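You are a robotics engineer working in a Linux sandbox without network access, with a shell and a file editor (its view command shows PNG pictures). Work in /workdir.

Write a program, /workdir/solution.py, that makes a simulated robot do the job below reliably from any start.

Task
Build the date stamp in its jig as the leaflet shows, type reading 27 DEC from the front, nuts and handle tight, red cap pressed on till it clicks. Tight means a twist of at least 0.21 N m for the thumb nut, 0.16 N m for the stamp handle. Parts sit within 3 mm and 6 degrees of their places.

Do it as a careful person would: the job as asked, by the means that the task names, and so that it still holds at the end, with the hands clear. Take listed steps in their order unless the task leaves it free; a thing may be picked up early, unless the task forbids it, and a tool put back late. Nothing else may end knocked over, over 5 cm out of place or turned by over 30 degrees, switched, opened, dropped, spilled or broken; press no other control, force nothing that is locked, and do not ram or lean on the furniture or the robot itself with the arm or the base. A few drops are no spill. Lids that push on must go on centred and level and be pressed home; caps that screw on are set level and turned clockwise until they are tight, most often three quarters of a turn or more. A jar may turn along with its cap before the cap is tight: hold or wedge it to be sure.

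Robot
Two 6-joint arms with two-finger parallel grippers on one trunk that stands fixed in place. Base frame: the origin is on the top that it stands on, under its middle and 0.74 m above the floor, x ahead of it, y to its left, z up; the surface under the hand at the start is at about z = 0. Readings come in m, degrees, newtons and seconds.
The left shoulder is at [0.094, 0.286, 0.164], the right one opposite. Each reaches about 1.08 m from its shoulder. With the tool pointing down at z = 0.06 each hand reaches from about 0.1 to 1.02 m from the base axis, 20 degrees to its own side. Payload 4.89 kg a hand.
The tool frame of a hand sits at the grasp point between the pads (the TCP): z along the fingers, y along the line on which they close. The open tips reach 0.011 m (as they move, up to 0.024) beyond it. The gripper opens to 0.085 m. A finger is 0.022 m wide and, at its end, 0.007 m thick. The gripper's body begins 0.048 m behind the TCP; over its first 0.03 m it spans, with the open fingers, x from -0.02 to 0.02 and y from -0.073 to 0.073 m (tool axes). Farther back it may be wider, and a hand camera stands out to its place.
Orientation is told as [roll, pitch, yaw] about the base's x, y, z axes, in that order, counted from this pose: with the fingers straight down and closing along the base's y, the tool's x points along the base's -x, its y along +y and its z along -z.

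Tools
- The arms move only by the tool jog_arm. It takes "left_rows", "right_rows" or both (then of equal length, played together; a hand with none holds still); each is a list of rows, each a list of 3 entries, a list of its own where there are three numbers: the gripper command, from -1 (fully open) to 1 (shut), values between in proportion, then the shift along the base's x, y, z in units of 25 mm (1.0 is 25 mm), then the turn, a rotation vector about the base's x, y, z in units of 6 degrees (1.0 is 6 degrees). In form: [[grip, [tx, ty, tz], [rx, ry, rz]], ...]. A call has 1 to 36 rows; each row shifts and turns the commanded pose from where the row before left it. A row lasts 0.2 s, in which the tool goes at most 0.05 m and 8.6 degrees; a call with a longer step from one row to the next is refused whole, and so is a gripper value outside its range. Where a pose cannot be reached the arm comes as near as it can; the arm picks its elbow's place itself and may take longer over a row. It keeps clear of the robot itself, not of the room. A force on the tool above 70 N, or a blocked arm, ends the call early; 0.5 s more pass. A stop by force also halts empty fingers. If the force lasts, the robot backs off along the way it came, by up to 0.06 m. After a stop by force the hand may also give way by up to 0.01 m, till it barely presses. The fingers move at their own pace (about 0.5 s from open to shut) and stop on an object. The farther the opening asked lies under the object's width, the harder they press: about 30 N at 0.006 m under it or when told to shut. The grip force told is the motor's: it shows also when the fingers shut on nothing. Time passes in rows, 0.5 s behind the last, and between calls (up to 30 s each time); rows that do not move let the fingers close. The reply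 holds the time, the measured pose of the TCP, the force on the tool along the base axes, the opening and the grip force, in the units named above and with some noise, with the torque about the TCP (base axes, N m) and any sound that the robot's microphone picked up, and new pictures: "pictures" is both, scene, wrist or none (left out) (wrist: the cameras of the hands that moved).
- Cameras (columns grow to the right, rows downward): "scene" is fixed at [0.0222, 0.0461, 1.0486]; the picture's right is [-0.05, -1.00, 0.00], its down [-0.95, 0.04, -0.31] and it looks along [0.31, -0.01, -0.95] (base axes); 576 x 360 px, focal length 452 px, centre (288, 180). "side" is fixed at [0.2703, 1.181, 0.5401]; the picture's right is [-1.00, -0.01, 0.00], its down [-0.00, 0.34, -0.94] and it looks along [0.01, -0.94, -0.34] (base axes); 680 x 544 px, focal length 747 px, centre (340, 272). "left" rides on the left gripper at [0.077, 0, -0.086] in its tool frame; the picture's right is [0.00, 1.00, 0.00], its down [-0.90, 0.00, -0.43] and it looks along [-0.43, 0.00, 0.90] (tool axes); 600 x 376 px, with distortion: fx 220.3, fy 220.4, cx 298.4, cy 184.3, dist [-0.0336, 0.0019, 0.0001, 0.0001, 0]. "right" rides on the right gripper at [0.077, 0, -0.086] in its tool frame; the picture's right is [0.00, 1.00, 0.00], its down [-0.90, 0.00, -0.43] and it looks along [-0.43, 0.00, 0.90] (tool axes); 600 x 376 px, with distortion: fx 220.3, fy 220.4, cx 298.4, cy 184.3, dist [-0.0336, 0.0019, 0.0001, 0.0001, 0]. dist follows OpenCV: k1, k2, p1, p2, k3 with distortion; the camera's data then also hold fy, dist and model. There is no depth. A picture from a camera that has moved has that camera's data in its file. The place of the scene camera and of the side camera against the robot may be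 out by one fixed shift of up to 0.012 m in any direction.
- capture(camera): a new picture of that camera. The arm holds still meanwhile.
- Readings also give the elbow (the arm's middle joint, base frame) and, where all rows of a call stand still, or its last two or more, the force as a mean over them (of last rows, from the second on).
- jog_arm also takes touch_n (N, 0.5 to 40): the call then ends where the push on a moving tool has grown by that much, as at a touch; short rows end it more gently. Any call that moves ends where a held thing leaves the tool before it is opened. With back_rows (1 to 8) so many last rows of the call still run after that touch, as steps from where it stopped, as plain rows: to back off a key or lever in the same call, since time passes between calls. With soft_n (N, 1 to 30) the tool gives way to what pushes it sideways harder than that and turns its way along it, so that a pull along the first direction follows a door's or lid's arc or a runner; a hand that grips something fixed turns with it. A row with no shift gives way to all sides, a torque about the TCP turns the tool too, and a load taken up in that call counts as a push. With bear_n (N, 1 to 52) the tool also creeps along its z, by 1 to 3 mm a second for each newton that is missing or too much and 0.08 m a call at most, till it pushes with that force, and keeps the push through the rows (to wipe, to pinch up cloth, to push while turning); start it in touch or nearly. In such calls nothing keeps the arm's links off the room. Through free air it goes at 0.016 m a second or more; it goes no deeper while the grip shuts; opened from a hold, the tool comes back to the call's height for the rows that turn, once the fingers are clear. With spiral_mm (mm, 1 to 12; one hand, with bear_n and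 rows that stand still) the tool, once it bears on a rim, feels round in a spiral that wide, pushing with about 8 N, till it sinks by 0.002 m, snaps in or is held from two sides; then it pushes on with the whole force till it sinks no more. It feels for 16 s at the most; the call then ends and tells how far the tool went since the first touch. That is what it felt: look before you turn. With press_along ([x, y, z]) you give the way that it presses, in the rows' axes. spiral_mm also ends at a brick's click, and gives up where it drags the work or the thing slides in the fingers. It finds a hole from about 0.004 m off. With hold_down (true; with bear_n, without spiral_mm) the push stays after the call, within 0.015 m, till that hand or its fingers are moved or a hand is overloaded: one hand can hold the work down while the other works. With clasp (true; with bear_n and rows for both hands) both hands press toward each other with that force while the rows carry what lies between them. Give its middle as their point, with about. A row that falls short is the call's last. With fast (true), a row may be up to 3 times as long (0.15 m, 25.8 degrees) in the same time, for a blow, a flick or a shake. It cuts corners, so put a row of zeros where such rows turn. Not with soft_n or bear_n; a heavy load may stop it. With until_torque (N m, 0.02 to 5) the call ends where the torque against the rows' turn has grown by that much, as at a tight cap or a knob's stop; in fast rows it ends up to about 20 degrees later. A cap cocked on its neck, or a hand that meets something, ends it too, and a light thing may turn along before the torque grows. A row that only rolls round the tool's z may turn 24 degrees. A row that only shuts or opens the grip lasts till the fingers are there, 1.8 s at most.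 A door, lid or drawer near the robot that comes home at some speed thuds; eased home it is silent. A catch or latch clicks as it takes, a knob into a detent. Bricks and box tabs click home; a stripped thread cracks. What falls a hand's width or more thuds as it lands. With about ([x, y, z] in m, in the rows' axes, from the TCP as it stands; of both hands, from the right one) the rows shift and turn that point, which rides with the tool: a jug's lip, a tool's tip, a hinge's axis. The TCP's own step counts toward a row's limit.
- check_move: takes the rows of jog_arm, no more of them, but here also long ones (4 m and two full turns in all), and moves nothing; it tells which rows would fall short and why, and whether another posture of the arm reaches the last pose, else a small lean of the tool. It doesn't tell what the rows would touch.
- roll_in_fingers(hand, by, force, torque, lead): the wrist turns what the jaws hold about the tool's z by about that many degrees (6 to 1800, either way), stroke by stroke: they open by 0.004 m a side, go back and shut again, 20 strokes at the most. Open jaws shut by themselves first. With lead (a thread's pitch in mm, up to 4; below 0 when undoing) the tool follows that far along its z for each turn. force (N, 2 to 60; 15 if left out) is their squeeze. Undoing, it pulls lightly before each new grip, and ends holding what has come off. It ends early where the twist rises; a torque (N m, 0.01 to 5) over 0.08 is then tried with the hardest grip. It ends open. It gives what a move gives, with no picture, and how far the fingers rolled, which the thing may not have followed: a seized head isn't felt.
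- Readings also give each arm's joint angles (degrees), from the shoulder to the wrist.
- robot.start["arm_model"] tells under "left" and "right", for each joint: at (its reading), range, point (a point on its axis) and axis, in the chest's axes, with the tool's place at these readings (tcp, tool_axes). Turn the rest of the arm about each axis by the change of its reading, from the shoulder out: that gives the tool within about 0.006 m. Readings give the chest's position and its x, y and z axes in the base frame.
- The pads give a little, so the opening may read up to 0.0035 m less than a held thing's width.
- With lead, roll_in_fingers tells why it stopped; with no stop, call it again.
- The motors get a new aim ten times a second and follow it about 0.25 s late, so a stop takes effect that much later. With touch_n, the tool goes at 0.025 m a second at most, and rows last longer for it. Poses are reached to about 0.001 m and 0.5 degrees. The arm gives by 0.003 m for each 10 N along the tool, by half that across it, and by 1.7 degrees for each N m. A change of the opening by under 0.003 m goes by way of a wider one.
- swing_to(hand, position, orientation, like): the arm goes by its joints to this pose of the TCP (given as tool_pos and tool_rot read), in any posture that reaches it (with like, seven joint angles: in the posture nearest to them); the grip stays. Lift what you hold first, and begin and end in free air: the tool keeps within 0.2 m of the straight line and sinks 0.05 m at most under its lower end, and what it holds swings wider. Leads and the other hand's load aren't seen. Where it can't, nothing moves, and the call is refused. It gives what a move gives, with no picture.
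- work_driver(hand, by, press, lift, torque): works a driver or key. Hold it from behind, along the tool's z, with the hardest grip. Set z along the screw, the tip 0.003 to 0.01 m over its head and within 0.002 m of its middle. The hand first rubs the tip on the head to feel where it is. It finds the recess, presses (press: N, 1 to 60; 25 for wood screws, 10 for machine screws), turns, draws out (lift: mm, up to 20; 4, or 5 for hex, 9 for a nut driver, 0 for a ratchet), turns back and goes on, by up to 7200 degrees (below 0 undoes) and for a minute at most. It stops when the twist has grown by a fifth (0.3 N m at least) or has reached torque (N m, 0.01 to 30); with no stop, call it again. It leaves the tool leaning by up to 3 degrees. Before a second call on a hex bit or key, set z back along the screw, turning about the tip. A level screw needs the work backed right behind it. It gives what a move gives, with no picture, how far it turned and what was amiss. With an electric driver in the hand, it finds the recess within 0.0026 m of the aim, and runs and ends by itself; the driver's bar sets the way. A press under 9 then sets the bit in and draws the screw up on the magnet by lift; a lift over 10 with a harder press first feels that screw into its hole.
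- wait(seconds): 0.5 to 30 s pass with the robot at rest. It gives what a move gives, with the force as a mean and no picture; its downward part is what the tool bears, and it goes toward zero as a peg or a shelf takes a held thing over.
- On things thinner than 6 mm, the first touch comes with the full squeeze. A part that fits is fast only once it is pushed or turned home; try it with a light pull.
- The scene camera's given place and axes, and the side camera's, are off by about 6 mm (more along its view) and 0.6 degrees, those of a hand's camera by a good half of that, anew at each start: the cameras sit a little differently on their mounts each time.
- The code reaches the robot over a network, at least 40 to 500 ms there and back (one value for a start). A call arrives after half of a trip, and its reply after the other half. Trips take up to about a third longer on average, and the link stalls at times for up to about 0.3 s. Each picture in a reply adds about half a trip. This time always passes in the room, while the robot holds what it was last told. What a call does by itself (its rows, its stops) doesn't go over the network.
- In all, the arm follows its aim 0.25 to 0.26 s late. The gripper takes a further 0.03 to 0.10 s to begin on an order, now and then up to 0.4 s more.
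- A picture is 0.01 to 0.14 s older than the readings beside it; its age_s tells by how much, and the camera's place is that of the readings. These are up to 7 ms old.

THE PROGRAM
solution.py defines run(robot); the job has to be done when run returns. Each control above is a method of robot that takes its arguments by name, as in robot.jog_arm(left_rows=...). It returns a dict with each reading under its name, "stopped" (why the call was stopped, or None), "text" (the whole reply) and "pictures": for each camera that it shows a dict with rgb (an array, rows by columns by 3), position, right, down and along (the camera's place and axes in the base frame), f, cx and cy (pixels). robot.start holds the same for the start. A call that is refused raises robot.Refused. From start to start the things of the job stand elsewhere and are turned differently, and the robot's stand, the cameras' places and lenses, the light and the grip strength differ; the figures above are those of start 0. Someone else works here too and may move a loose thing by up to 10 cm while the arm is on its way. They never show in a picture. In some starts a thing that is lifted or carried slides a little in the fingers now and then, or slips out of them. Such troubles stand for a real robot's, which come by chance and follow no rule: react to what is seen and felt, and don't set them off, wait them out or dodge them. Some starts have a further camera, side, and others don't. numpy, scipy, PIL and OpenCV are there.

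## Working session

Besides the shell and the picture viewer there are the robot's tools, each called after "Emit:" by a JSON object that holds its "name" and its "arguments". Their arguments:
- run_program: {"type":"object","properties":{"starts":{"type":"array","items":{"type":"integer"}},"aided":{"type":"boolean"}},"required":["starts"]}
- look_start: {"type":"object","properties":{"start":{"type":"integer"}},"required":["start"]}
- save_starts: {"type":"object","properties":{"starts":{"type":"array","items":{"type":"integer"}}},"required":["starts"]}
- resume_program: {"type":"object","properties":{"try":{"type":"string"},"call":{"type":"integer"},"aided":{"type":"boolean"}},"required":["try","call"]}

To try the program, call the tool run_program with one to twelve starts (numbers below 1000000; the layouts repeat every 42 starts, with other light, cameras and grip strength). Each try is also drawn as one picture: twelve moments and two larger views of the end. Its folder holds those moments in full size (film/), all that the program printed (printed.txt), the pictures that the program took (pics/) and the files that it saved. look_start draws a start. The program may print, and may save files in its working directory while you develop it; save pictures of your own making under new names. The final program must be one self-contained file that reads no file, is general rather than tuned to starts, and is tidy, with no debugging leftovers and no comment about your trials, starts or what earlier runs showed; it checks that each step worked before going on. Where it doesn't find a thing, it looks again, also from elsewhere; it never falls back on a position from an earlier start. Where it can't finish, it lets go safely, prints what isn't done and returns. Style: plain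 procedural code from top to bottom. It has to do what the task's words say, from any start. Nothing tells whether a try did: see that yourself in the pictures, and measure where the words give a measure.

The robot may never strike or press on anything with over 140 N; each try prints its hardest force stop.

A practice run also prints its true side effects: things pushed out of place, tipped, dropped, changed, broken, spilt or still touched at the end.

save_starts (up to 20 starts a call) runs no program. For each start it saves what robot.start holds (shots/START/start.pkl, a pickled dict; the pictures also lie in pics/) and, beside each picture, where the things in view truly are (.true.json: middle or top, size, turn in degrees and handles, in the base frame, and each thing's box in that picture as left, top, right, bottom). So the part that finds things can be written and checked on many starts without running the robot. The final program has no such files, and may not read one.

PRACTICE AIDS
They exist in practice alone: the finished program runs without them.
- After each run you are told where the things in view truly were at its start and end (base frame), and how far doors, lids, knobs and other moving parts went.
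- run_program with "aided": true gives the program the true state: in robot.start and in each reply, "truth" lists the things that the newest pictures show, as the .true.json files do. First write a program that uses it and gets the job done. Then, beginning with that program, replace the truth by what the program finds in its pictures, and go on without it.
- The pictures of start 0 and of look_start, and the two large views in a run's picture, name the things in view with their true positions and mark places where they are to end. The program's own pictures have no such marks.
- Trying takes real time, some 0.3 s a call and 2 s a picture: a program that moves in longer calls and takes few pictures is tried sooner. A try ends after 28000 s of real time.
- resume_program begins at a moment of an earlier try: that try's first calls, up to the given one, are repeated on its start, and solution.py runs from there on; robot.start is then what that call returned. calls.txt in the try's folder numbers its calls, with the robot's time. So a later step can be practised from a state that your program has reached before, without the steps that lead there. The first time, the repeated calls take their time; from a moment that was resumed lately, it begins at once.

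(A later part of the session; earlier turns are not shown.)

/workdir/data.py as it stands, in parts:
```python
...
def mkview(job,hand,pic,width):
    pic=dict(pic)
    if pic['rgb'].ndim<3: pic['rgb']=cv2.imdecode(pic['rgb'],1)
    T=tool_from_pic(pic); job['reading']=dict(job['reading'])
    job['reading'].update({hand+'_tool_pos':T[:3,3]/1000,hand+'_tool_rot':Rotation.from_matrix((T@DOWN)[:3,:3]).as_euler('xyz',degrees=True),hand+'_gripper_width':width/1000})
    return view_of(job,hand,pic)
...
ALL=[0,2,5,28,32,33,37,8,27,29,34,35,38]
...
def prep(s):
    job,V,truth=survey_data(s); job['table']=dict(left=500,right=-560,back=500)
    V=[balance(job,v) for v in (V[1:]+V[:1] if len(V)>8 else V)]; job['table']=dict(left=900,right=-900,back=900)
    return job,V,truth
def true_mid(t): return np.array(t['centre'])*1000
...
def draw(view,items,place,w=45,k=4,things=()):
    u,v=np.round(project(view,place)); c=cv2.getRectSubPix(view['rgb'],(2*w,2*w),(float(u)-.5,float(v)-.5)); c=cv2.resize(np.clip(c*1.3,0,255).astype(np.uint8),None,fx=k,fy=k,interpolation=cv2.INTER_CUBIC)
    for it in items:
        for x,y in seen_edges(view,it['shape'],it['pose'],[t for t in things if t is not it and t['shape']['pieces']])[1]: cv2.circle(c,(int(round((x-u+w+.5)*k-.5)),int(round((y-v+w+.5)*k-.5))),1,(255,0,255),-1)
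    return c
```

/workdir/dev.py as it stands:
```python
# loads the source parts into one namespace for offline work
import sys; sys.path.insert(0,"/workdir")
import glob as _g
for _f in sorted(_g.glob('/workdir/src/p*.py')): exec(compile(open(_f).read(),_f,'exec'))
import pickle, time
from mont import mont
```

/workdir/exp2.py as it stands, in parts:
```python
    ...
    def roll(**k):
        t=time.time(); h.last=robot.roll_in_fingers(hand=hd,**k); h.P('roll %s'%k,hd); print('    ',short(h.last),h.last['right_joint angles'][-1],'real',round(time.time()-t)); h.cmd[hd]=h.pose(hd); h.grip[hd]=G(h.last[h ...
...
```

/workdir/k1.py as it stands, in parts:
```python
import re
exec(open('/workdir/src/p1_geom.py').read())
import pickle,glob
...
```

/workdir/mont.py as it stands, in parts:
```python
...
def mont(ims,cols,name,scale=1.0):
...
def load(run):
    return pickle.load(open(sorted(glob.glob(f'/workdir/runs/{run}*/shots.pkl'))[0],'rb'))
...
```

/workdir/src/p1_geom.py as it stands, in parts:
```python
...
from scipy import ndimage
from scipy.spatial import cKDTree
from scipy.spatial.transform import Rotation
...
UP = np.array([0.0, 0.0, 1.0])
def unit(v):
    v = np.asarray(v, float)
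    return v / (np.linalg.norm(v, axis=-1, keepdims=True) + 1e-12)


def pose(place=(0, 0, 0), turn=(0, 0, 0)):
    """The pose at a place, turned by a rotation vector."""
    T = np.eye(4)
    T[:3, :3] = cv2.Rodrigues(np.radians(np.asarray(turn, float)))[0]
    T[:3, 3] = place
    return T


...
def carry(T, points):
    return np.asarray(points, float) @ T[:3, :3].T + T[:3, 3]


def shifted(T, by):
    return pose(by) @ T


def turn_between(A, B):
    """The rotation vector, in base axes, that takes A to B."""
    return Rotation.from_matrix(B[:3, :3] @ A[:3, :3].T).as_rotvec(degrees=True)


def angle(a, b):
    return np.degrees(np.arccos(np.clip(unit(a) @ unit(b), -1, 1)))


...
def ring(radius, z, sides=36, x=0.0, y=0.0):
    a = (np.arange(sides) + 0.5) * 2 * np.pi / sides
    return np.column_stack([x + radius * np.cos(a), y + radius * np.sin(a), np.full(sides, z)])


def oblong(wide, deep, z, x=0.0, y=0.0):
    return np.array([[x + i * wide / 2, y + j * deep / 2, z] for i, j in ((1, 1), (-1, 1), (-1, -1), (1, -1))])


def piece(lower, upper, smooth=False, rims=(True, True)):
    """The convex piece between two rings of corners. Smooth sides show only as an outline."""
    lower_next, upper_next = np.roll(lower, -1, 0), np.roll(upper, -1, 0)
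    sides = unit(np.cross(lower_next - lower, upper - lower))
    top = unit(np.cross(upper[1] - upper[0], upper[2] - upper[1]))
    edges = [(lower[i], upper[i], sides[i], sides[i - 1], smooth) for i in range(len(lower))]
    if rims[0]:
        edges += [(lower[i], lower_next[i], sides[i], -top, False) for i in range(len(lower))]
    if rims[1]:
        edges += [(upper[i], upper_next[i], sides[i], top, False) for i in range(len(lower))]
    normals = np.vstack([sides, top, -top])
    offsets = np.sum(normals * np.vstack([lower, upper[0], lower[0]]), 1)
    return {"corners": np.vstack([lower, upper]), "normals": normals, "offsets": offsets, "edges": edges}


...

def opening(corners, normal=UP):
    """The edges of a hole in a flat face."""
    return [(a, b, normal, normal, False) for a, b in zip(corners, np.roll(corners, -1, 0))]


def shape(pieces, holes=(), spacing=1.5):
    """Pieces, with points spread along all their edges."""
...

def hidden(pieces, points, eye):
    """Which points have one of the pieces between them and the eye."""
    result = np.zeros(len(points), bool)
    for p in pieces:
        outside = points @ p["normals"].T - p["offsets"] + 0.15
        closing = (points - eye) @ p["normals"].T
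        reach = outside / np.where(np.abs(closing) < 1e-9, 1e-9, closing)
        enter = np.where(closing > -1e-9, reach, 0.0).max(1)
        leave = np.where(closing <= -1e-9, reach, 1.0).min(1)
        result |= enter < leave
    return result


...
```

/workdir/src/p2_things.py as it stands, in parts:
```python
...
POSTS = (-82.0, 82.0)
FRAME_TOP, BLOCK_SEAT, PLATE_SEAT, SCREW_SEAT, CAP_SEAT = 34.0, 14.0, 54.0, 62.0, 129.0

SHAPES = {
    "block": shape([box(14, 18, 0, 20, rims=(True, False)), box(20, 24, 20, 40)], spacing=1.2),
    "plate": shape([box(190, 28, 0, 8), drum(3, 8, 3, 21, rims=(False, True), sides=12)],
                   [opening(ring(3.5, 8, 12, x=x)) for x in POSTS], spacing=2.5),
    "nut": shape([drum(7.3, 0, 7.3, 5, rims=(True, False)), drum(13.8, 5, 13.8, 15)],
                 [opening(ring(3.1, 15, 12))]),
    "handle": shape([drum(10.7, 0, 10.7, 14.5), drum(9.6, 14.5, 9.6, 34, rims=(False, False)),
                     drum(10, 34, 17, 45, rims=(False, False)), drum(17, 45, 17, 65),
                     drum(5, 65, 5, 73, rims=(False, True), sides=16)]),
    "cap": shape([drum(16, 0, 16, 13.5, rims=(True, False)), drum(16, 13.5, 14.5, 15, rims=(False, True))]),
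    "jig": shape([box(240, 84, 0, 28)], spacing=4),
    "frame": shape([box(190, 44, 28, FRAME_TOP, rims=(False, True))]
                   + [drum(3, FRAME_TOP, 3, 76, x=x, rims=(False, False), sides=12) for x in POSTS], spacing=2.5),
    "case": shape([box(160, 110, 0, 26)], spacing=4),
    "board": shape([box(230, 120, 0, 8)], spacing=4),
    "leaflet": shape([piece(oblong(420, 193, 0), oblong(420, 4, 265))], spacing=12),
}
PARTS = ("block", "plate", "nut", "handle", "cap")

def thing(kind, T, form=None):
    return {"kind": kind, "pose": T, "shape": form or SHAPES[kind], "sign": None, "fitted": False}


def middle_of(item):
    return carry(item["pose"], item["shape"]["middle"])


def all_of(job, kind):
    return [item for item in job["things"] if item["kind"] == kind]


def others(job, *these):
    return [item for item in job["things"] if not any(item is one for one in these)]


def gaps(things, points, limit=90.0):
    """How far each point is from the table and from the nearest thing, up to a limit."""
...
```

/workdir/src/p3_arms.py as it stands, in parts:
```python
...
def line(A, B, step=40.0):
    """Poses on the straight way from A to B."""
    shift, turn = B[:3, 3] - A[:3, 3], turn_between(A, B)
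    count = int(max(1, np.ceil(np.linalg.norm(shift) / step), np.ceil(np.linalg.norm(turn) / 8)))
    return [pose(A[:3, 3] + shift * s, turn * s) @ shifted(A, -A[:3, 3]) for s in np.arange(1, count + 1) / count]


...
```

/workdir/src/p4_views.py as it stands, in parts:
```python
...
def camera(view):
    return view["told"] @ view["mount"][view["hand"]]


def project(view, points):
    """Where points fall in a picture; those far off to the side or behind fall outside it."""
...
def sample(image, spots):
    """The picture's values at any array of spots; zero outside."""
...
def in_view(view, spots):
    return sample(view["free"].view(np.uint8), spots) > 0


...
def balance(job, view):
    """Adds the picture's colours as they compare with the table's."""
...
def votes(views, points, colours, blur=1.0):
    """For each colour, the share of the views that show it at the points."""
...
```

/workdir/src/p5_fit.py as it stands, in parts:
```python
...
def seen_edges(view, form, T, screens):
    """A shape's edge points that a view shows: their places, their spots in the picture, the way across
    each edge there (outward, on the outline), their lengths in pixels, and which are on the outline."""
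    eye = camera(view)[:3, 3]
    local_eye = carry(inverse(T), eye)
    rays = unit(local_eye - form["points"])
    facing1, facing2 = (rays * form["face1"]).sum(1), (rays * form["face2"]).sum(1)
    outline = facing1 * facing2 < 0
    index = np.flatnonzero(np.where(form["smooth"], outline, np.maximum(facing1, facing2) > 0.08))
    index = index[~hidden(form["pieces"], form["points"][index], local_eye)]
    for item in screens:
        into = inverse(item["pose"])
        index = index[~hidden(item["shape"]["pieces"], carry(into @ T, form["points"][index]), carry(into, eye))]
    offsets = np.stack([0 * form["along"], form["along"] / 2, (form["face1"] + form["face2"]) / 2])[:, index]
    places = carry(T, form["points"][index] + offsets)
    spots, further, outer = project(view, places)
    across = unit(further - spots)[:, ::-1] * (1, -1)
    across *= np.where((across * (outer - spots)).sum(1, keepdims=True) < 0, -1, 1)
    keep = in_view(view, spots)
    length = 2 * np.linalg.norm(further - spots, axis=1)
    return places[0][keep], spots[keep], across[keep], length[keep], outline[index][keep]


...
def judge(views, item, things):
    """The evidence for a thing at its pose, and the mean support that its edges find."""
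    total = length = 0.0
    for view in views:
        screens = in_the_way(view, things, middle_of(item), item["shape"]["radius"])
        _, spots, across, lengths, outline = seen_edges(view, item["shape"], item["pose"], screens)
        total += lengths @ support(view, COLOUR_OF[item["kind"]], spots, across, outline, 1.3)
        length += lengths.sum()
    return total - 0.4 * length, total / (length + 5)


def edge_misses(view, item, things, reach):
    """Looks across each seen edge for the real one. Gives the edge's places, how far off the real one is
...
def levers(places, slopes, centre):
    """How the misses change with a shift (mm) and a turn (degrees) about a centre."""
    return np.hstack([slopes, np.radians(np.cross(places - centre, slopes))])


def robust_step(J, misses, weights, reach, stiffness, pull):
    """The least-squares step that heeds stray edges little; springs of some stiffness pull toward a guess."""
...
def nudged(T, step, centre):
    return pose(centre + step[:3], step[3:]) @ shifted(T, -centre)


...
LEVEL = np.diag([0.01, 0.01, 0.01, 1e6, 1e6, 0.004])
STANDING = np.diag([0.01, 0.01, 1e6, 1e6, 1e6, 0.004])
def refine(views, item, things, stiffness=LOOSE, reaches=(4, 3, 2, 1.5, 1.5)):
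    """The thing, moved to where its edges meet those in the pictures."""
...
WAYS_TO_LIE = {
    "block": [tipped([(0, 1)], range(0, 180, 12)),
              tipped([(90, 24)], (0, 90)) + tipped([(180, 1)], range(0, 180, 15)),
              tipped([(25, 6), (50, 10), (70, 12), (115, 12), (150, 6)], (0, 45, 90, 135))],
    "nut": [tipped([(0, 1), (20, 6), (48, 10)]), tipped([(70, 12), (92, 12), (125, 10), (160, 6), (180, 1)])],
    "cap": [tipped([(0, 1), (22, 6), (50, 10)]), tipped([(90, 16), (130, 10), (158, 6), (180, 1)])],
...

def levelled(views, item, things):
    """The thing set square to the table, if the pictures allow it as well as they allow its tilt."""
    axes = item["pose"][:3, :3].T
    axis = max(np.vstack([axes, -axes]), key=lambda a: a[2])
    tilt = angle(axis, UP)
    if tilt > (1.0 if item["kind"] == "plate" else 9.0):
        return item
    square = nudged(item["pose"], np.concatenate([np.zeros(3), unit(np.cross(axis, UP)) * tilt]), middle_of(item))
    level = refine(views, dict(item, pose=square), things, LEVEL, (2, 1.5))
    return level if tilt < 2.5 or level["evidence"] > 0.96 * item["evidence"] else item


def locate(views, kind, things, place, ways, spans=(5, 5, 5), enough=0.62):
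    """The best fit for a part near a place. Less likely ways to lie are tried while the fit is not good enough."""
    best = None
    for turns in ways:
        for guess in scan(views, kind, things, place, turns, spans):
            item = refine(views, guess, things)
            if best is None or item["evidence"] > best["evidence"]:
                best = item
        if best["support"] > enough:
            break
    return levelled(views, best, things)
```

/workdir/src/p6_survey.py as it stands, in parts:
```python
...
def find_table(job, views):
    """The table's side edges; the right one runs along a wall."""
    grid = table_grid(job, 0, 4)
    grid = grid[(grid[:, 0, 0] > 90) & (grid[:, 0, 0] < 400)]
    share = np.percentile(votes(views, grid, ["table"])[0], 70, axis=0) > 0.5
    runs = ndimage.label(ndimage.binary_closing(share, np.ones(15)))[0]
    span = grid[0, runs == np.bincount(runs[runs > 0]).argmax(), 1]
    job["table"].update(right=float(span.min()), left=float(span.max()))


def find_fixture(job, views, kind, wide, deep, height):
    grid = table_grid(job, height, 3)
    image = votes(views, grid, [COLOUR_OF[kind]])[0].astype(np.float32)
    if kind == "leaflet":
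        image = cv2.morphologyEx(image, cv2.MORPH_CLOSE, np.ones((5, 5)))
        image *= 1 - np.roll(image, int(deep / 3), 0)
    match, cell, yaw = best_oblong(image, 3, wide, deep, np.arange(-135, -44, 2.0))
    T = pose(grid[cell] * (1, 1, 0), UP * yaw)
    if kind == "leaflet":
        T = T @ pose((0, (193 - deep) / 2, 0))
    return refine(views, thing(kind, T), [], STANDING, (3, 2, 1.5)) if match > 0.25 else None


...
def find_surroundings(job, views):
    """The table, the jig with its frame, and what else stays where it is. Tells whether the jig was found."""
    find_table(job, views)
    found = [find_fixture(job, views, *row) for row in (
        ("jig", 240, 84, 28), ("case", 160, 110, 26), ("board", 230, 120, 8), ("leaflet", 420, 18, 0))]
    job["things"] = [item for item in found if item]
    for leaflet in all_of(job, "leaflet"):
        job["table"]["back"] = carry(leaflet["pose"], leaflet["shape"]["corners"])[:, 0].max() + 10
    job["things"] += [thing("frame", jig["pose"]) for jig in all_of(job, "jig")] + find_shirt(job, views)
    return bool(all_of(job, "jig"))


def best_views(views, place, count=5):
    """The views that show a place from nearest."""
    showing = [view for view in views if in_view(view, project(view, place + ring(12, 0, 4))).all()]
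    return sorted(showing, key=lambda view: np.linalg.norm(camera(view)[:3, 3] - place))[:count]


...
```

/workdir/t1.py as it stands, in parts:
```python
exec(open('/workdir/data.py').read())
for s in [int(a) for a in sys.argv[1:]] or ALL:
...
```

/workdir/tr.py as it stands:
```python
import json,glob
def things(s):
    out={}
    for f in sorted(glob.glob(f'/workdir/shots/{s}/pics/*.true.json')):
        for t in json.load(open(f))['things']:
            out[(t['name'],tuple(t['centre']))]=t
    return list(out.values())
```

```bash
cd /workdir; cat >> src/p5_fit.py <<'EOF'


def calibrate(job, views):
    """Finds how the cameras sit on the hands, together with the places of what stands still on the table."""
    standing = [item for item in job["things"] if item["kind"] in ("jig", "frame", "case", "board")]
    hands = list(SIDES)
    mount_spring = np.diag([0.06, 0.06, 0.06, 6.0, 6.0, 6.0])
    stiffness = block_diag(*[mount_spring] * len(hands), *[STANDING] * len(standing))
    for reach in (7, 5, 4, 3, 2, 1.5, 1.5):
        rows, all_misses, all_weights = [], [], []
        for view in views:
            C, first = camera(view), 6 * hands.index(view["hand"])
            for k, item in enumerate(standing, len(hands)):
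                places, misses, slopes, weights = edge_misses(view, item, others(job, item), reach)
                J = np.zeros((len(misses), len(stiffness)))
                J[:, 6 * k:6 * k + 6] = levers(places, slopes, middle_of(item))
                J[:, first:first + 6] = -levers(places, slopes, C[:3, 3]) @ block_diag(C[:3, :3], C[:3, :3])
                rows.append(J)
                all_misses.append(misses)
                all_weights.append(weights)
        pull = np.zeros((len(stiffness) // 6, 6))
        pull[:len(hands)] = [[*-job["mount"][hand][:3, 3], *turn_between(job["mount"][hand], np.eye(4))] for hand in hands]
        steps = robust_step(np.vstack(rows), np.concatenate(all_misses), np.concatenate(all_weights), reach,
                            stiffness, pull.ravel()).reshape(-1, 6)
        for hand, step in zip(hands, steps):
            job["mount"][hand] = job["mount"][hand] @ pose(step[:3], step[3:])
        for item, step in zip(standing, steps[len(hands):]):
            item["pose"] = nudged(item["pose"], step, middle_of(item))
    return np.median(np.abs(np.concatenate(all_misses)))
EOF
python3 - <<'EOF'
s=open('/workdir/src/p1_geom.py').read()
s=s.replace('from scipy.spatial import cK','from scipy.linalg import block_diag\nfrom scipy.spatial import cK')
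open('/workdir/src/p1_geom.py','w').write(s)
s=open('/workdir/src/p6_survey.py').read()
s=s.replace('axis=0) > 0.5','axis=0) > 0.5').replace('[0], 70, axis','[0], 85, axis')
s=s.replace('''    image = votes(views, grid, [COLOUR_OF[kind]])[0].astype(np.float32)
    if kind == "leaflet":''','''    image = votes(views, grid, [COLOUR_OF[kind]] + ["cream"] * (kind == "case")).sum(0).astype(np.float32)
    image *= gaps(job["things"], grid.reshape(-1, 3) * (1, 1, 0) + 5 * UP).reshape(image.shape) > 4
    if kind == "leaflet":''')
s=s.replace('''    found = [find_fixture(job, views, *row) for row in (
        ("jig", 240, 84, 28), ("case", 160, 110, 26), ("board", 230, 120, 8), ("leaflet", 420, 18, 0))]
    job["things"] = [item for item in found if item]
''','''    job["things"] = []
    for kind, wide, deep, height in (("jig", 240, 84, 28), ("board", 230, 120, 8), ("case", 160, 110, 26),
                                     ("leaflet", 420, 18, 0)):
        job["things"] += find_fixture(job, views, kind, wide, deep, height)
''')
s=s.replace("return refine(views, thing(kind, T), [], STANDING, (3, 2, 1.5)) if match > 0.25 else None","return [refine(views, thing(kind, T), [], STANDING, (3, 2, 1.5))] if match > 0.25 else []")
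open('/workdir/src/p6_survey.py','w').write(s)
EOF
cat > t2.py <<'EOF'
exec(open('/workdir/data.py').read())
from mont import load
job,V,truth=prep(0); find_surroundings(job,V)
W={}
for r in('005','007'):
    for o in load(r+'_start0'):
        if o['cam']=='right': W.setdefault(o['tag'],[]).append(balance(job,mkview(job,'right',o['pic'],o['state']['right_gripper_width']*1000)))
print({k:len(v) for k,v in W.items()})
t=time.time(); print(calibrate(job,V+W['jig'][:12:2]),time.time()-t)
for h in SIDES: print(job['mount'][h][:3,3].round(2),turn_between(np.eye(4),job['mount'][h]).round(2))
for it in job['things']: print(it['kind'],middle_of(it).round(2))
pickle.dump((job['things'],job['mount']),open('v/t2.pkl','wb'))
ims=[]
for tag,kind,p in (('handle','handle',(286,-320,45)),('cap','cap',(292,-413,8)),('nut','nut',(305,-266,16)),('two','block',(234,59,20))):
    t=time.time(); it=locate(W[tag][:3],kind,job['things'],np.array(p,float),WAYS_TO_LIE[kind][:2],enough=1); print(tag,middle_of(it).round(2),angle(it['pose'][:3,2],UP),it['support'],it['evidence'],time.time()-t)
    ims+=[draw(v,[it],middle_of(it),55,4,job['things']) for v in W[tag][:2]]
B=all_of(job,'board')[0]; out=[]
for z in (21,12):
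    X,Y=np.meshgrid(np.arange(-120,120,0.3),np.arange(65,-65,-0.3)); P=carry(B['pose'],np.stack([X,Y,X*0+z],-1))
    A=[(sample(v['rgb'],project(v,P)).astype(float),in_view(v,project(v,P))) for v in W['nut']+W['plate']+W['handle']]
    im=np.clip(sum(a*m[...,None] for a,m in A)/(sum(m for a,m in A)[...,None]+1e-3)*1.4,0,255).astype(np.uint8)
    for x in range(-110,111,10): cv2.line(im,(int((x+120)/.3),0),(int((x+120)/.3),12),(255,255,0)); cv2.putText(im,str(x),(int((x+120)/.3)-8,24),0,0.33,(255,255,0))
    for y in range(-60,61,10): cv2.line(im,(390,int((65-y)/.3)),(400,int((65-y)/.3)),(255,255,0)); cv2.putText(im,str(y),(402,int((65-y)/.3)+3),0,0.33,(255,255,0))
    out.append(im)
mont([np.hstack(ims[:4]),np.hstack(ims[4:]),np.hstack(out)],1,'a.png')
EOF
python3 t2.py
```

```text
{'leaf': 6, '[0.31, 0.045, 0.15][0, 0, 0]': 1, '[0.31, 0.045, 0.09][0, 0, 0]': 1, '[0.33, 0.045, 0.09][0, 0, 0]': 1, '[0.31, 0.045, 0.1][0, -30, 0]': 1, '[0.31, -0.02, 0.1][0, -30, 0]': 1, '[0.29, -0.12, 0.1][0, 0, 0]': 1, '[0.29, -0.12, 0.05][0, 0, 0]': 1, '[0.28, -0.2, 0.06][0, 0, 0]': 1, '[0.28, -0.2, 0.06][0, -30, 0]': 1, '[0.28, -0.2, 0.12][0, 0, 0]': 1, '[0.28, -0.32, 0.12][0, 0, 0]': 1, '[0.26, -0.32, 0.1][0, -30, 0]': 1, '[0.29, -0.41, 0.12][0, 0, 0]': 2, '[0.29, -0.41, 0.05][0, 0, 0]': 1, '[0.39, -0.27, 0.12][0, 0, 0]': 1, '[0.39, -0.27, 0.07][0, 0, 0]': 1, 'jig': 12, 'two': 7, 'nut': 5, 'handle': 6, 'cap': 3, 'plate': 4}
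0.22258111648261547 1.400907278060913
[ 2.99  5.11 -1.54] [-0.02  0.13 -0.15]
[1.11 0.72 0.47] [-0.23  0.23  0.06]
jig [309.73  45.08  14.  ]
board [ 308.26 -239.84    4.  ]
case [322.71 287.01  13.  ]
leaflet [ 563.86 -194.16  132.5 ]
frame [309.77  44.87  52.  ]
shirt [550.9  197.72  61.52]
handle [ 286.3  -319.89   44.23] 0.00011464116968080336 0.6044039061507418 89.77970934574304 0.6156167984008789
cap [ 291.78 -413.78    5.94] 11.55872337654671 0.8124752795696663 90.69083261642703 0.13329768180847168
nut [ 304.31 -266.71   16.04] 0.00011459347208369784 0.784507888750083 101.95831139859312 0.17152810096740723
two [233.43  58.89  19.73] 0.00011493328192553234 0.7086767766841068 211.29380490883972 0.39702343940734863
```

View /workdir/v/a.png

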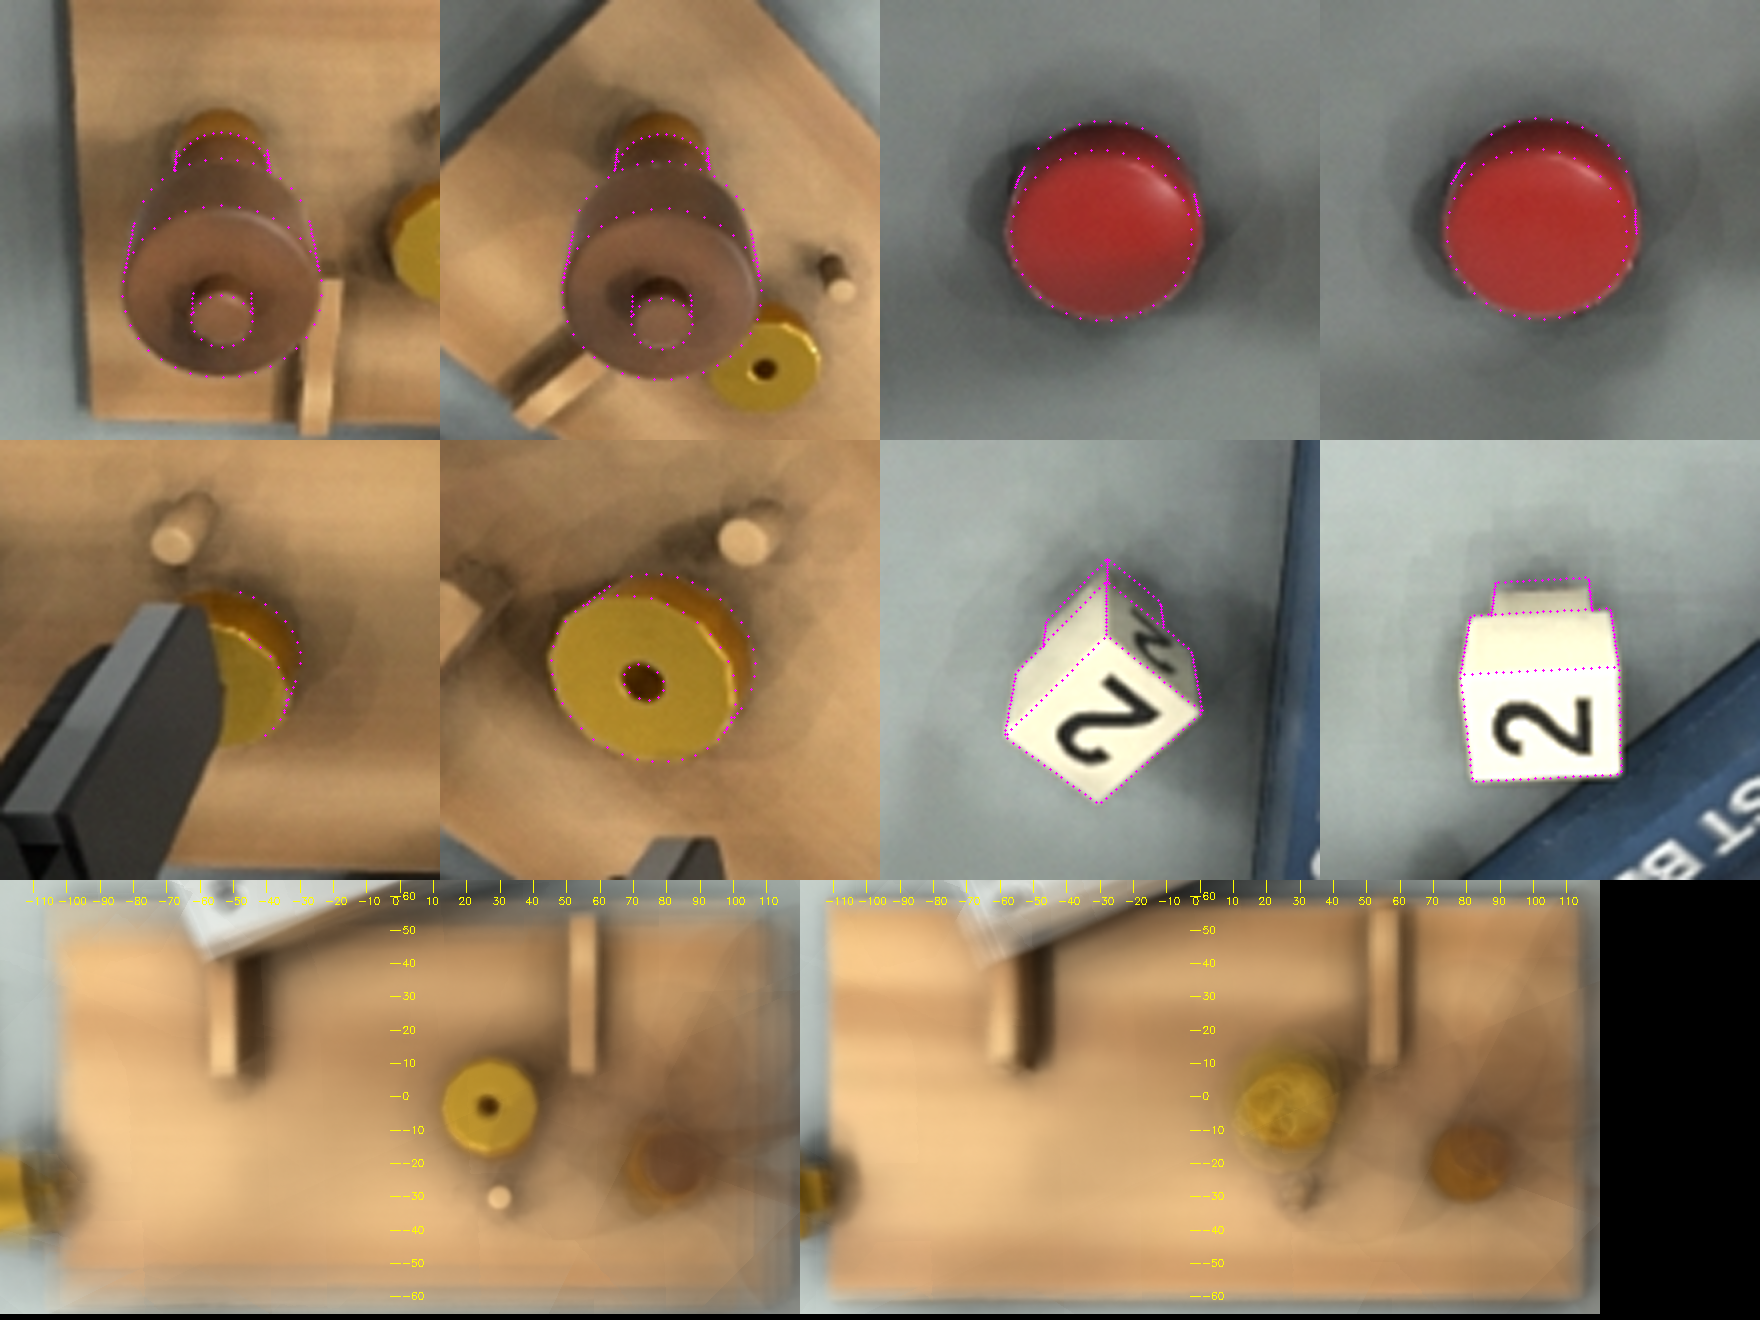

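```bash
cd /workdir; python3 - <<'EOF'
s=open('/workdir/src/p1_geom.py').read()
a=s.index('def piece('); b=s.index('def opening(')
s=s[:a]+'''def piece(lower, upper):
    """The convex piece between two rings of corners, with its edges: ends, the two faces, and whether smooth."""
    lower_next, upper_next = np.roll(lower, -1, 0), np.roll(upper, -1, 0)
    sides = unit(np.cross(lower_next - lower, upper - lower))
    normals = np.vstack([sides, UP, -UP])
    edges = [edge for i, side in enumerate(sides) for edge in (
        (lower[i], upper[i], side, sides[i - 1], False), (lower[i], lower_next[i], side, -UP, False),
        (upper[i], upper_next[i], side, UP, False))]
    return {"corners": np.vstack([lower, upper]), "normals": normals, "edges": edges,
            "offsets": np.sum(normals * np.vstack([lower, upper[0], lower[0]]), 1)}


def box(wide, deep, z0, z1, x=0.0, y=0.0):
    return piece(oblong(wide, deep, z0, x, y), oblong(wide, deep, z1, x, y))


def lathe(profile, creases=(), sides=36, x=0.0, y=0.0):
    """The pieces of a round body with the given radii and heights. Its edges show only on its outline,
    but for the rims named as creases."""
    rings = [ring(radius, z, sides, x, y) for radius, z in profile]
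    faces = [unit(np.cross(np.roll(a, -1, 0) - a, b - a)) for a, b in zip(rings, rings[1:])]
    faces = [np.tile(-UP, (sides, 1))] + faces + [np.tile(UP, (sides, 1))]
    edges = [(r[i - 1], r[i], faces[k][i - 1], faces[k + 1][i - 1], k not in creases)
             for k, r in enumerate(rings) for i in range(sides)]
    pieces = []
    for a, b, face in zip(rings, rings[1:], faces[1:]):
        if b[0, 2] > a[0, 2]:
            edges += [(a[i], b[i], face[i], face[i - 1], True) for i in range(sides)]
            pieces.append(dict(piece(a, b), edges=[]))
    pieces[0]["edges"] = edges
    return pieces


'''+s[b:]
s=s.replace('''def hidden(pieces, points, eye):
    """Which points have one of the pieces between them and the eye."""''','''def hidden(pieces, points, eye, skin_depth=0.15):
    """Which points have one of the pieces between them and the eye."""''').replace('p["offsets"] + 0.15','p["offsets"] + skin_depth')
open('/workdir/src/p1_geom.py','w').write(s)
s=open('/workdir/src/p5_fit.py').read()
s=s.replace('''        index = index[~hidden(item["shape"]["pieces"], carry(into @ T, form["points"][index]), carry(into, eye))]''','''        points = carry(into @ T, form["points"][index])
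        index = index[~hidden(item["shape"]["pieces"], points, carry(into, eye), 1.2)]''')
a=s.index('def levelled'); b=s.index('def locate')
s=s[:a]+'''def on_flat_ground(item, things):
    """Whether there is nothing round a part that could prop it up."""
    corners = carry(item["pose"], item["shape"]["corners"])
    rim = corners + 2 * unit((corners - middle_of(item)) * (1, 1, 0))
    rim[:, 2] = corners[:, 2].min() + 6
    return np.ptp(gaps(things, rim)) < 1.5


def levelled(views, item, things):
    """The part set square to the table, if it must be so or if the pictures allow it as well as its tilt."""
    axes = item["pose"][:3, :3].T if item["kind"] == "block" else item["pose"][:3, 2:3].T
    axis = max(np.vstack([axes, -axes]), key=lambda a: a[2])
    tilt = angle(axis, UP)
    if tilt > 30:
        return item
    square = nudged(item["pose"], np.concatenate([np.zeros(3), unit(np.cross(axis, UP)) * tilt]), middle_of(item))
    level = refine(views, dict(item, pose=square), things, LEVEL, (3, 2, 1.5))
    as_good = level["evidence"] > 0.95 * item["evidence"] and item["kind"] != "plate"
    return level if as_good or on_flat_ground(level, things) else item


'''+s[b:]
open('/workdir/src/p5_fit.py','w').write(s)
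s=open('/workdir/src/p2_things.py').read()
a=s.index('SHAPES = {'); b=s.index('PARTS =')
s=s[:a]+'''SHAPES = {
    "block": shape([box(14, 18, 0, 20.5), box(20, 24, 20, 40)], spacing=1.2),
    "plate": shape([box(190, 28, 0, 8)] + lathe([(3, 7), (3, 21)], sides=12),
                   [opening(ring(3.5, 8, 12, x=x)) for x in POSTS], spacing=2.5),
    "nut": shape(lathe([(7.3, 0), (7.3, 5), (13.8, 5), (13.8, 15)], creases=(0, 2, 3)),
                 [opening(ring(3.1, 15, 12)), opening(ring(3.1, 0, 12), -UP)]),
    "handle": shape(lathe([(10.7, 0), (10.7, 14.5), (9.3, 24), (10, 34), (17, 45), (17, 64), (15.5, 66), (5, 66),
                           (5, 73)], creases=(0, 8), sides=28)),
    "cap": shape(lathe([(16, 0), (16, 12), (15.5, 13.8), (14, 15)], creases=(0, 2)), [opening(ring(5.5, 0, 16), -UP)]),
    "jig": shape([box(240, 84, 0, 28)], spacing=4),
    "frame": shape([box(190, 44, 25, FRAME_TOP)] + [p for x in POSTS for p in lathe([(3, 33), (3, 76)], sides=12, x=x)],
                   spacing=2.5),
    "case": shape([box(160, 110, 0, 26)], spacing=4),
    "board": shape([box(230, 120, 0, 8), box(8, 48, 7, 21, -55, 30), box(8, 48, 7, 21, 55, 30)]
                   + lathe([(3, 7), (3, 21)], sides=8, x=30, y=-30), spacing=4),
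    "leaflet": shape([piece(oblong(420, 193, 0), oblong(420, 4, 265))], spacing=12),
}
'''+s[b:]
open('/workdir/src/p2_things.py','w').write(s)
EOF
python3 t2.py | tail -4
cat >> data.py <<'EOF'
import os
def prep2(s):
    job,V,truth=prep(s); f=f'/workdir/v/prep{s}.pkl'
    if os.path.exists(f):
        th,m,job['table']=pickle.load(open(f,'rb')); job['things']=[dict(t,shape=SHAPES.get(t['kind'],t['shape'])) for t in th]; job['mount'].update(m)
    else:
        find_surroundings(job,V); calibrate(job,V); pickle.dump((job['things'],job['mount'],job['table']),open(f,'wb'))
    return job,V,truth
NAME={'one':'1','two':'2','five':'5','seven':'7','c':'C','d':'D','e':'E','n':'N'}
EOF
cat > t3.py <<'EOF'
exec(open('/workdir/data.py').read())
A={}
for s in ALL:
    job,V,truth=prep2(s); seen=set()
    for t in truth:
        if 'block' in t['name'] and t['tilt']==0 and t['name'] not in seen:
            seen.add(t['name']); T=pose(true_mid(t)-20*UP,UP*t['yaw']); B=best_views(V,true_mid(t),4)
            it=refine(B,thing('block',T),job['things'],LEVEL,(2,2,1.5))
            if it['support']<0.62: continue
            X,Y=np.meshgrid(np.arange(-12,12,0.1),np.arange(14,-14,-0.1))
            for v in B:
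                im=sample(v['rgb'].mean(2).astype(np.float32),project(v,carry(it['pose'],np.stack([X,Y,X*0+40],-1)))); A.setdefault(NAME[t['name'].split()[-1]],[]).append(im/np.percentile(im,90))
out=[]
for g in sorted(A):
    m=np.mean(A[g],0); m=m+1.5*(m-cv2.GaussianBlur(m,(0,0),14)); im=np.dstack([np.clip(m*220,0,255).astype(np.uint8)]*3)
    for k in range(-10,11,2):
        for j in range(-12,13,2): cv2.circle(im,(120+k*10,140-j*10),2 if k==0 or j==0 else 1,(255,0,0),-1)
    out.append(im)
pickle.dump({g:np.mean(A[g],0) for g in A},open('v/glyphs.pkl','wb'))
mont(out,8,'a.png')
EOF
python3 t3.py
```

```text
handle [ 286.12 -319.97   45.18] 0.00011460619338392394 0.6024488988108931 99.54305990143007 0.6622915267944336
cap [ 292.16 -413.7     4.94] 0.00011460619338392394 0.8216890321025245 107.50359833621985 0.1687023639678955
nut [ 304.34 -266.73   16.1 ] 0.00011459665254114654 0.7860634524812052 102.25756400311161 0.2068634033203125
two [233.42  58.89  19.8 ] 0.00011492693955420475 0.7080756483034257 211.22411526071738 0.40427160263061523
```

View /workdir/v/a.png

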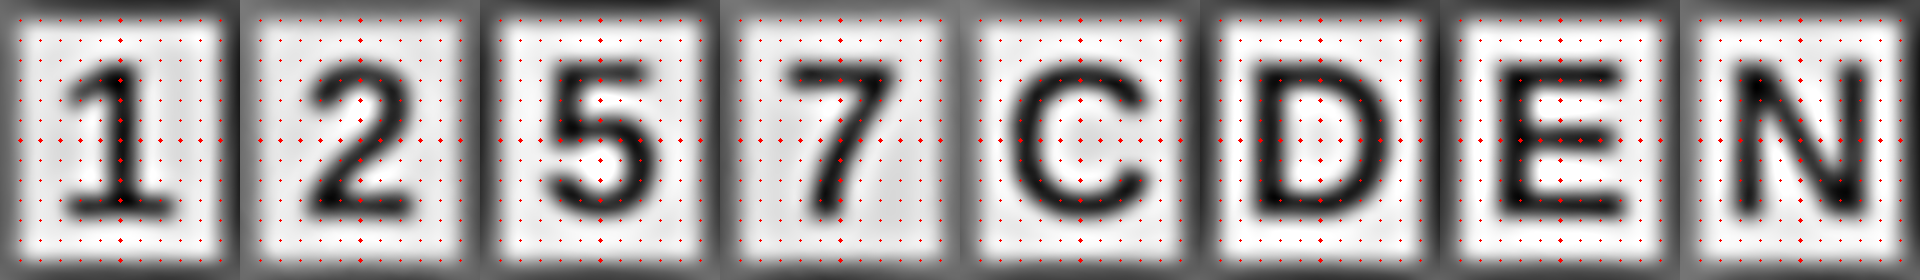

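```bash
cd /workdir; python3 - <<'EOF'
s=open('/workdir/src/p5_fit.py').read()
a=s.index('def on_flat_ground'); b=s.index('def locate')
s=s[:a]+'''def above_flat_ground(item, things):
    """How high a part is over its ground; None where the ground is uneven and might prop it up."""
    corners = carry(item["pose"], item["shape"]["corners"])
    rim = corners + 2 * unit((corners - middle_of(item)) * (1, 1, 0))
    rim[:, 2] = corners[:, 2].min() + 6
    heights = gaps(things, rim) - 6
    return heights.mean() if np.ptp(heights) < 1.5 and abs(heights.mean()) < 4.5 else None


def levelled(views, item, things):
    """The part set square to the table, if it must be so or if the pictures allow it as well as its tilt."""
    axes = item["pose"][:3, :3].T if item["kind"] == "block" else item["pose"][:3, 2:3].T
    axis = max(np.vstack([axes, -axes]), key=lambda a: a[2])
    tilt = angle(axis, UP)
    if tilt > (3 if item["kind"] == "plate" else 30):
        return item
    square = nudged(item["pose"], np.concatenate([np.zeros(3), unit(np.cross(axis, UP)) * tilt]), middle_of(item))
    level = refine(views, dict(item, pose=square), things, LEVEL, (3, 2, 1.5))
    height = above_flat_ground(level, things)
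    if height is not None:
        return refine(views, dict(level, pose=shifted(level["pose"], -height * UP)), things, STANDING, (2, 1.5))
    return level if level["evidence"] > 0.95 * item["evidence"] else item


'''+s[b:]
open('/workdir/src/p5_fit.py','w').write(s)
EOF
cat > t4.py <<'EOF'
exec(open('/workdir/data.py').read())
from mont import load
job,V,truth=prep(0); job['things'],m=pickle.load(open('v/t2.pkl','rb')); job['mount'].update(m)
W={}
for r in('005','007'):
    for o in load(r+'_start0'):
        if o['cam']=='right': W.setdefault(o['tag'],[]).append(balance(job,mkview(job,'right',o['pic'],o['state']['right_gripper_width']*1000)))
AV=[v for k in W for v in W[k]]
it=refine(W['two'],thing('block',pose((233.5,59,0),UP*138)),[],STANDING); out=[]
for sgn in(-1,1):
    X,Zz=np.meshgrid(np.arange(-12,12,0.1),np.arange(42,18,-0.1)); n=it['pose'][:3,1]*sgn
    for v in sorted(AV,key=lambda v:-(unit(camera(v)[:3,3]-middle_of(it))@n)/np.linalg.norm(camera(v)[:3,3]-middle_of(it))*in_view(v,project(v,middle_of(it)[None]))[0])[:2]:
        im=np.clip(sample(v['rgb'],project(v,carry(it['pose'],np.stack([-sgn*X,X*0+12*sgn,Zz],-1))))*1.3,0,255).astype(np.uint8)
        for k in range(-10,11,2):
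            for j in range(-10,11,2): cv2.circle(im,(120+k*10,120-j*10),2 if k==0 or j==0 else 1,(255,0,0),-1)
        out.append(im)
p=np.array([292,-413,7.5]); B=best_views(AV,p,12); c=refine(B,thing('cap',pose((292,-413,0))),[],STANDING); print(middle_of(c),[round(angle(camera(v)[:3,3]-p,UP)) for v in B])
f=refine(B,c,[]); print(middle_of(f),angle(f['pose'][:3,2],UP))
B.sort(key=lambda v:angle(camera(v)[:3,3]-p,UP))
mont([np.hstack(out),np.hstack([draw(v,[c],p,30,6) for v in B[::-1][:10:2]]),np.hstack([draw(v,[],p,30,6) for v in B[::-1][:10:2]])],1,'a.png')
EOF
python3 t4.py
```

```text
[ 290.76554782 -413.287591      7.49998311] [30, 31, 31, 5, 21, 44, 22, 21, 25, 38, 33, 33]
[ 291.6554183  -413.63079169    5.4957752 ] 3.9159242694098184
```

View /workdir/v/a.png

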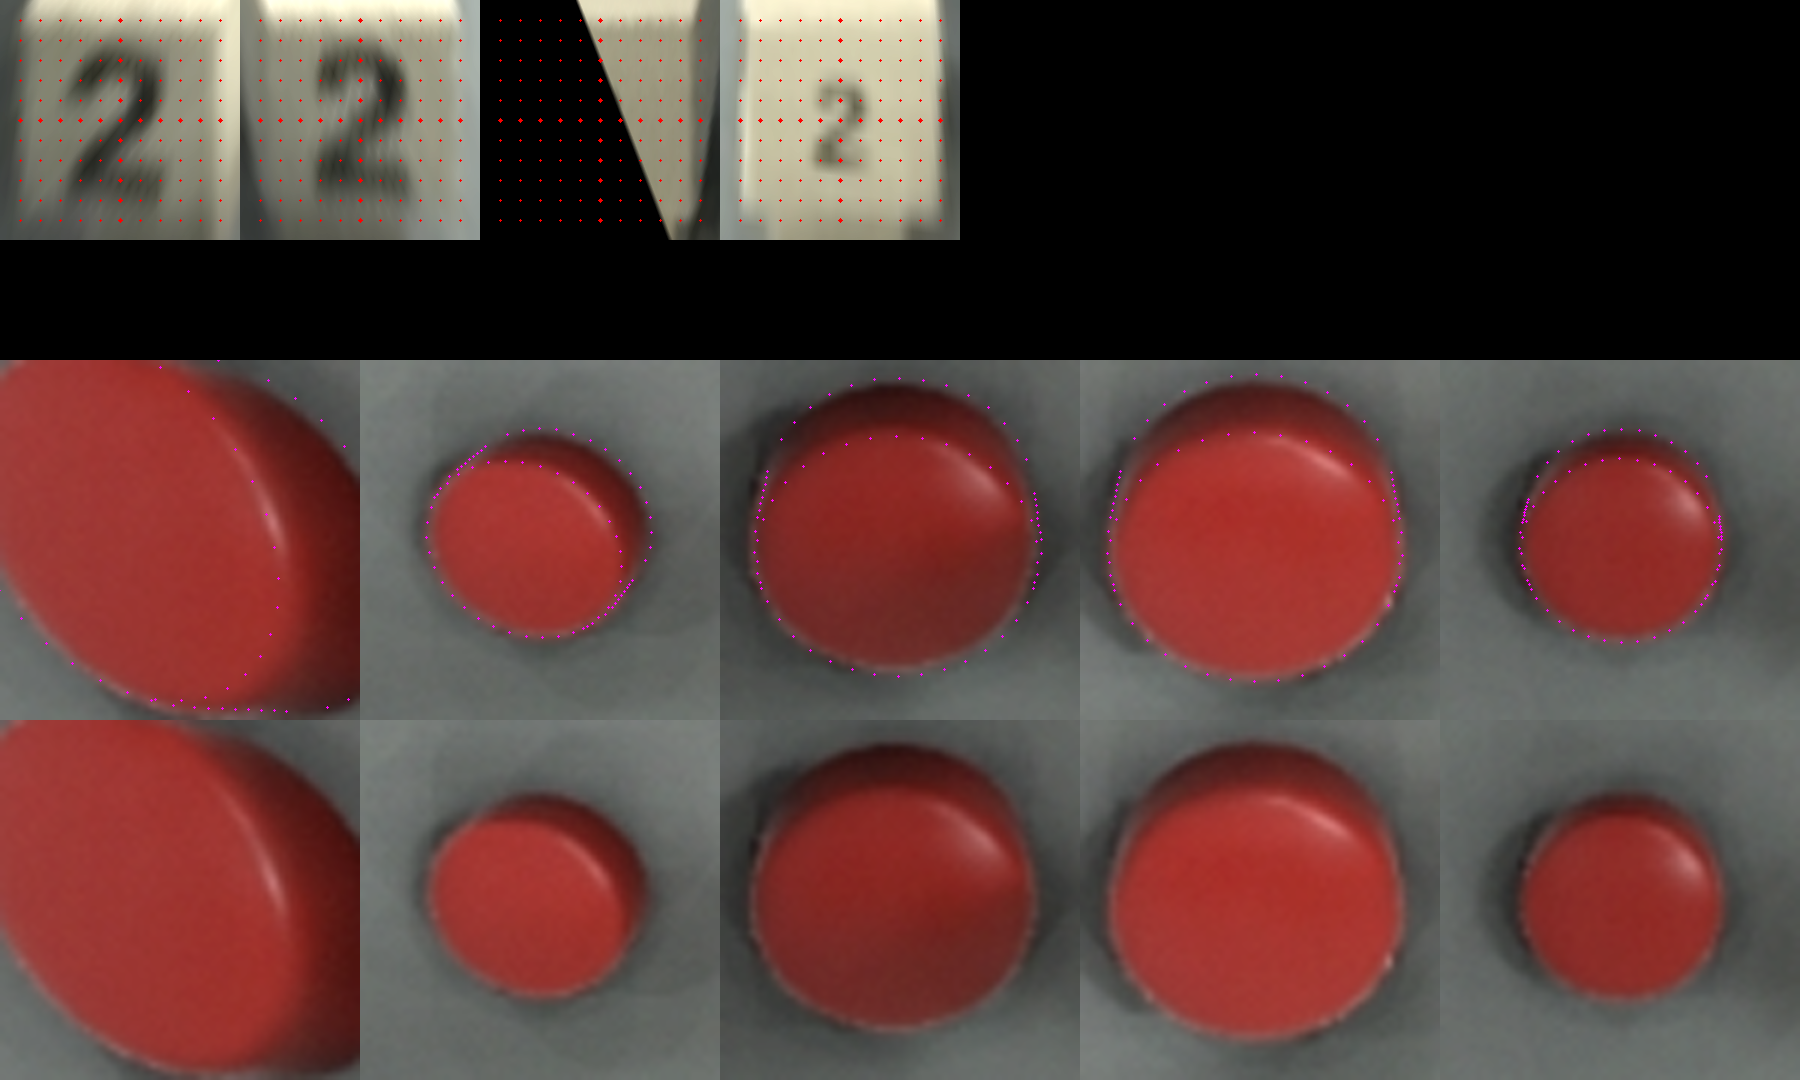

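```bash
cd /workdir; cat > t5.py <<'EOF'
exec(open('/workdir/data.py').read())
from mont import load
from scipy.optimize import minimize
job,V,truth=prep(0); job['things'],m=pickle.load(open('v/t2.pkl','rb')); job['mount'].update(m)
AV=[balance(job,mkview(job,'right',o['pic'],o['state']['right_gripper_width']*1000)) for r in('005','007') for o in load(r+'_start0') if o['cam']=='right']
def fit(kind,p0,build,place,n=10):
    B=best_views(AV,np.array(place)+8*UP,n); p0=np.array([*place[:2],*p0],float)
    def cost(p):
        it=thing(kind,pose((p[0],p[1],place[2])),build(p[2:])); R=[edge_misses(v,it,[],2.0) for v in B]
        m=np.concatenate([r[1] for r in R]); w=np.concatenate([r[3] for r in R]); return (w*np.log1p((m/0.4)**2)).sum()/w.sum()
    r=minimize(cost,p0,method='Nelder-Mead',options=dict(initial_simplex=np.vstack([p0,p0+0.7*np.eye(len(p0))]),maxfev=500,xatol=0.02,fatol=1e-4))
    print(kind,cost(p0).round(3),r.fun.round(3),r.x.round(2))
    it=thing(kind,pose((r.x[0],r.x[1],place[2])),build(r.x[2:])); f=refine(B[:4],it,[]); print('   free',middle_of(f).round(2),angle(f['pose'][:3,2],UP).round(1),f['support'])
fit('cap',[15.7,11,14,13.8],lambda p:shape(lathe([(p[0],0),(p[0],p[1]),(p[2],p[3]),(9,15)],creases=(0,))),(292,-413,0),12)
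fit('cap',[15.7,11,14,13.8],lambda p:shape(lathe([(p[0],0),(p[0],p[1]),(p[2],p[3]),(9,15)],creases=(0,1))),(292,-413,0),12)
fit('nut',[13.8,5,15,3.1],lambda p:shape(lathe([(7.3,0),(7.3,p[1]),(p[0],p[1]),(p[0],p[2])],creases=(0,2,3)),[opening(ring(p[3],p[2],12))]),(304.5,-266.5,8),8)
fit('handle',[10.7,17,45,64,15.5,5,73],lambda p:shape(lathe([(p[0],0),(p[0],14.5),(9.3,24),(10,34),(p[1],p[2]),(p[1],p[3]),(p[4],66),(p[5],66),(p[5],p[6])],creases=(0,8),sides=28)),(286,-320,8),10)
EOF
python3 t5.py
```

```text
cap 1.272 0.489 [ 291.48 -413.54   15.65   11.71   13.86   13.97]
   free [ 291.49 -413.49    7.3 ] 2.6 0.8930914096081167
cap 1.266 0.606 [ 291.44 -413.61   15.72   11.24   13.67   14.76]
   free [ 291.47 -413.46    7.47] 2.2 0.8683272396677469
nut 0.9 0.611 [ 304.43 -266.67   13.82    6.     14.94    3.17]
   free [ 304.49 -266.55   15.72] 0.5 0.6462012287062521
handle 1.312 0.831 [ 286.05 -320.11   10.52   16.76   46.88   64.65   16.26    4.65   72.42]
   free [ 285.97 -320.04   44.45] 0.2 0.548487527656014
```

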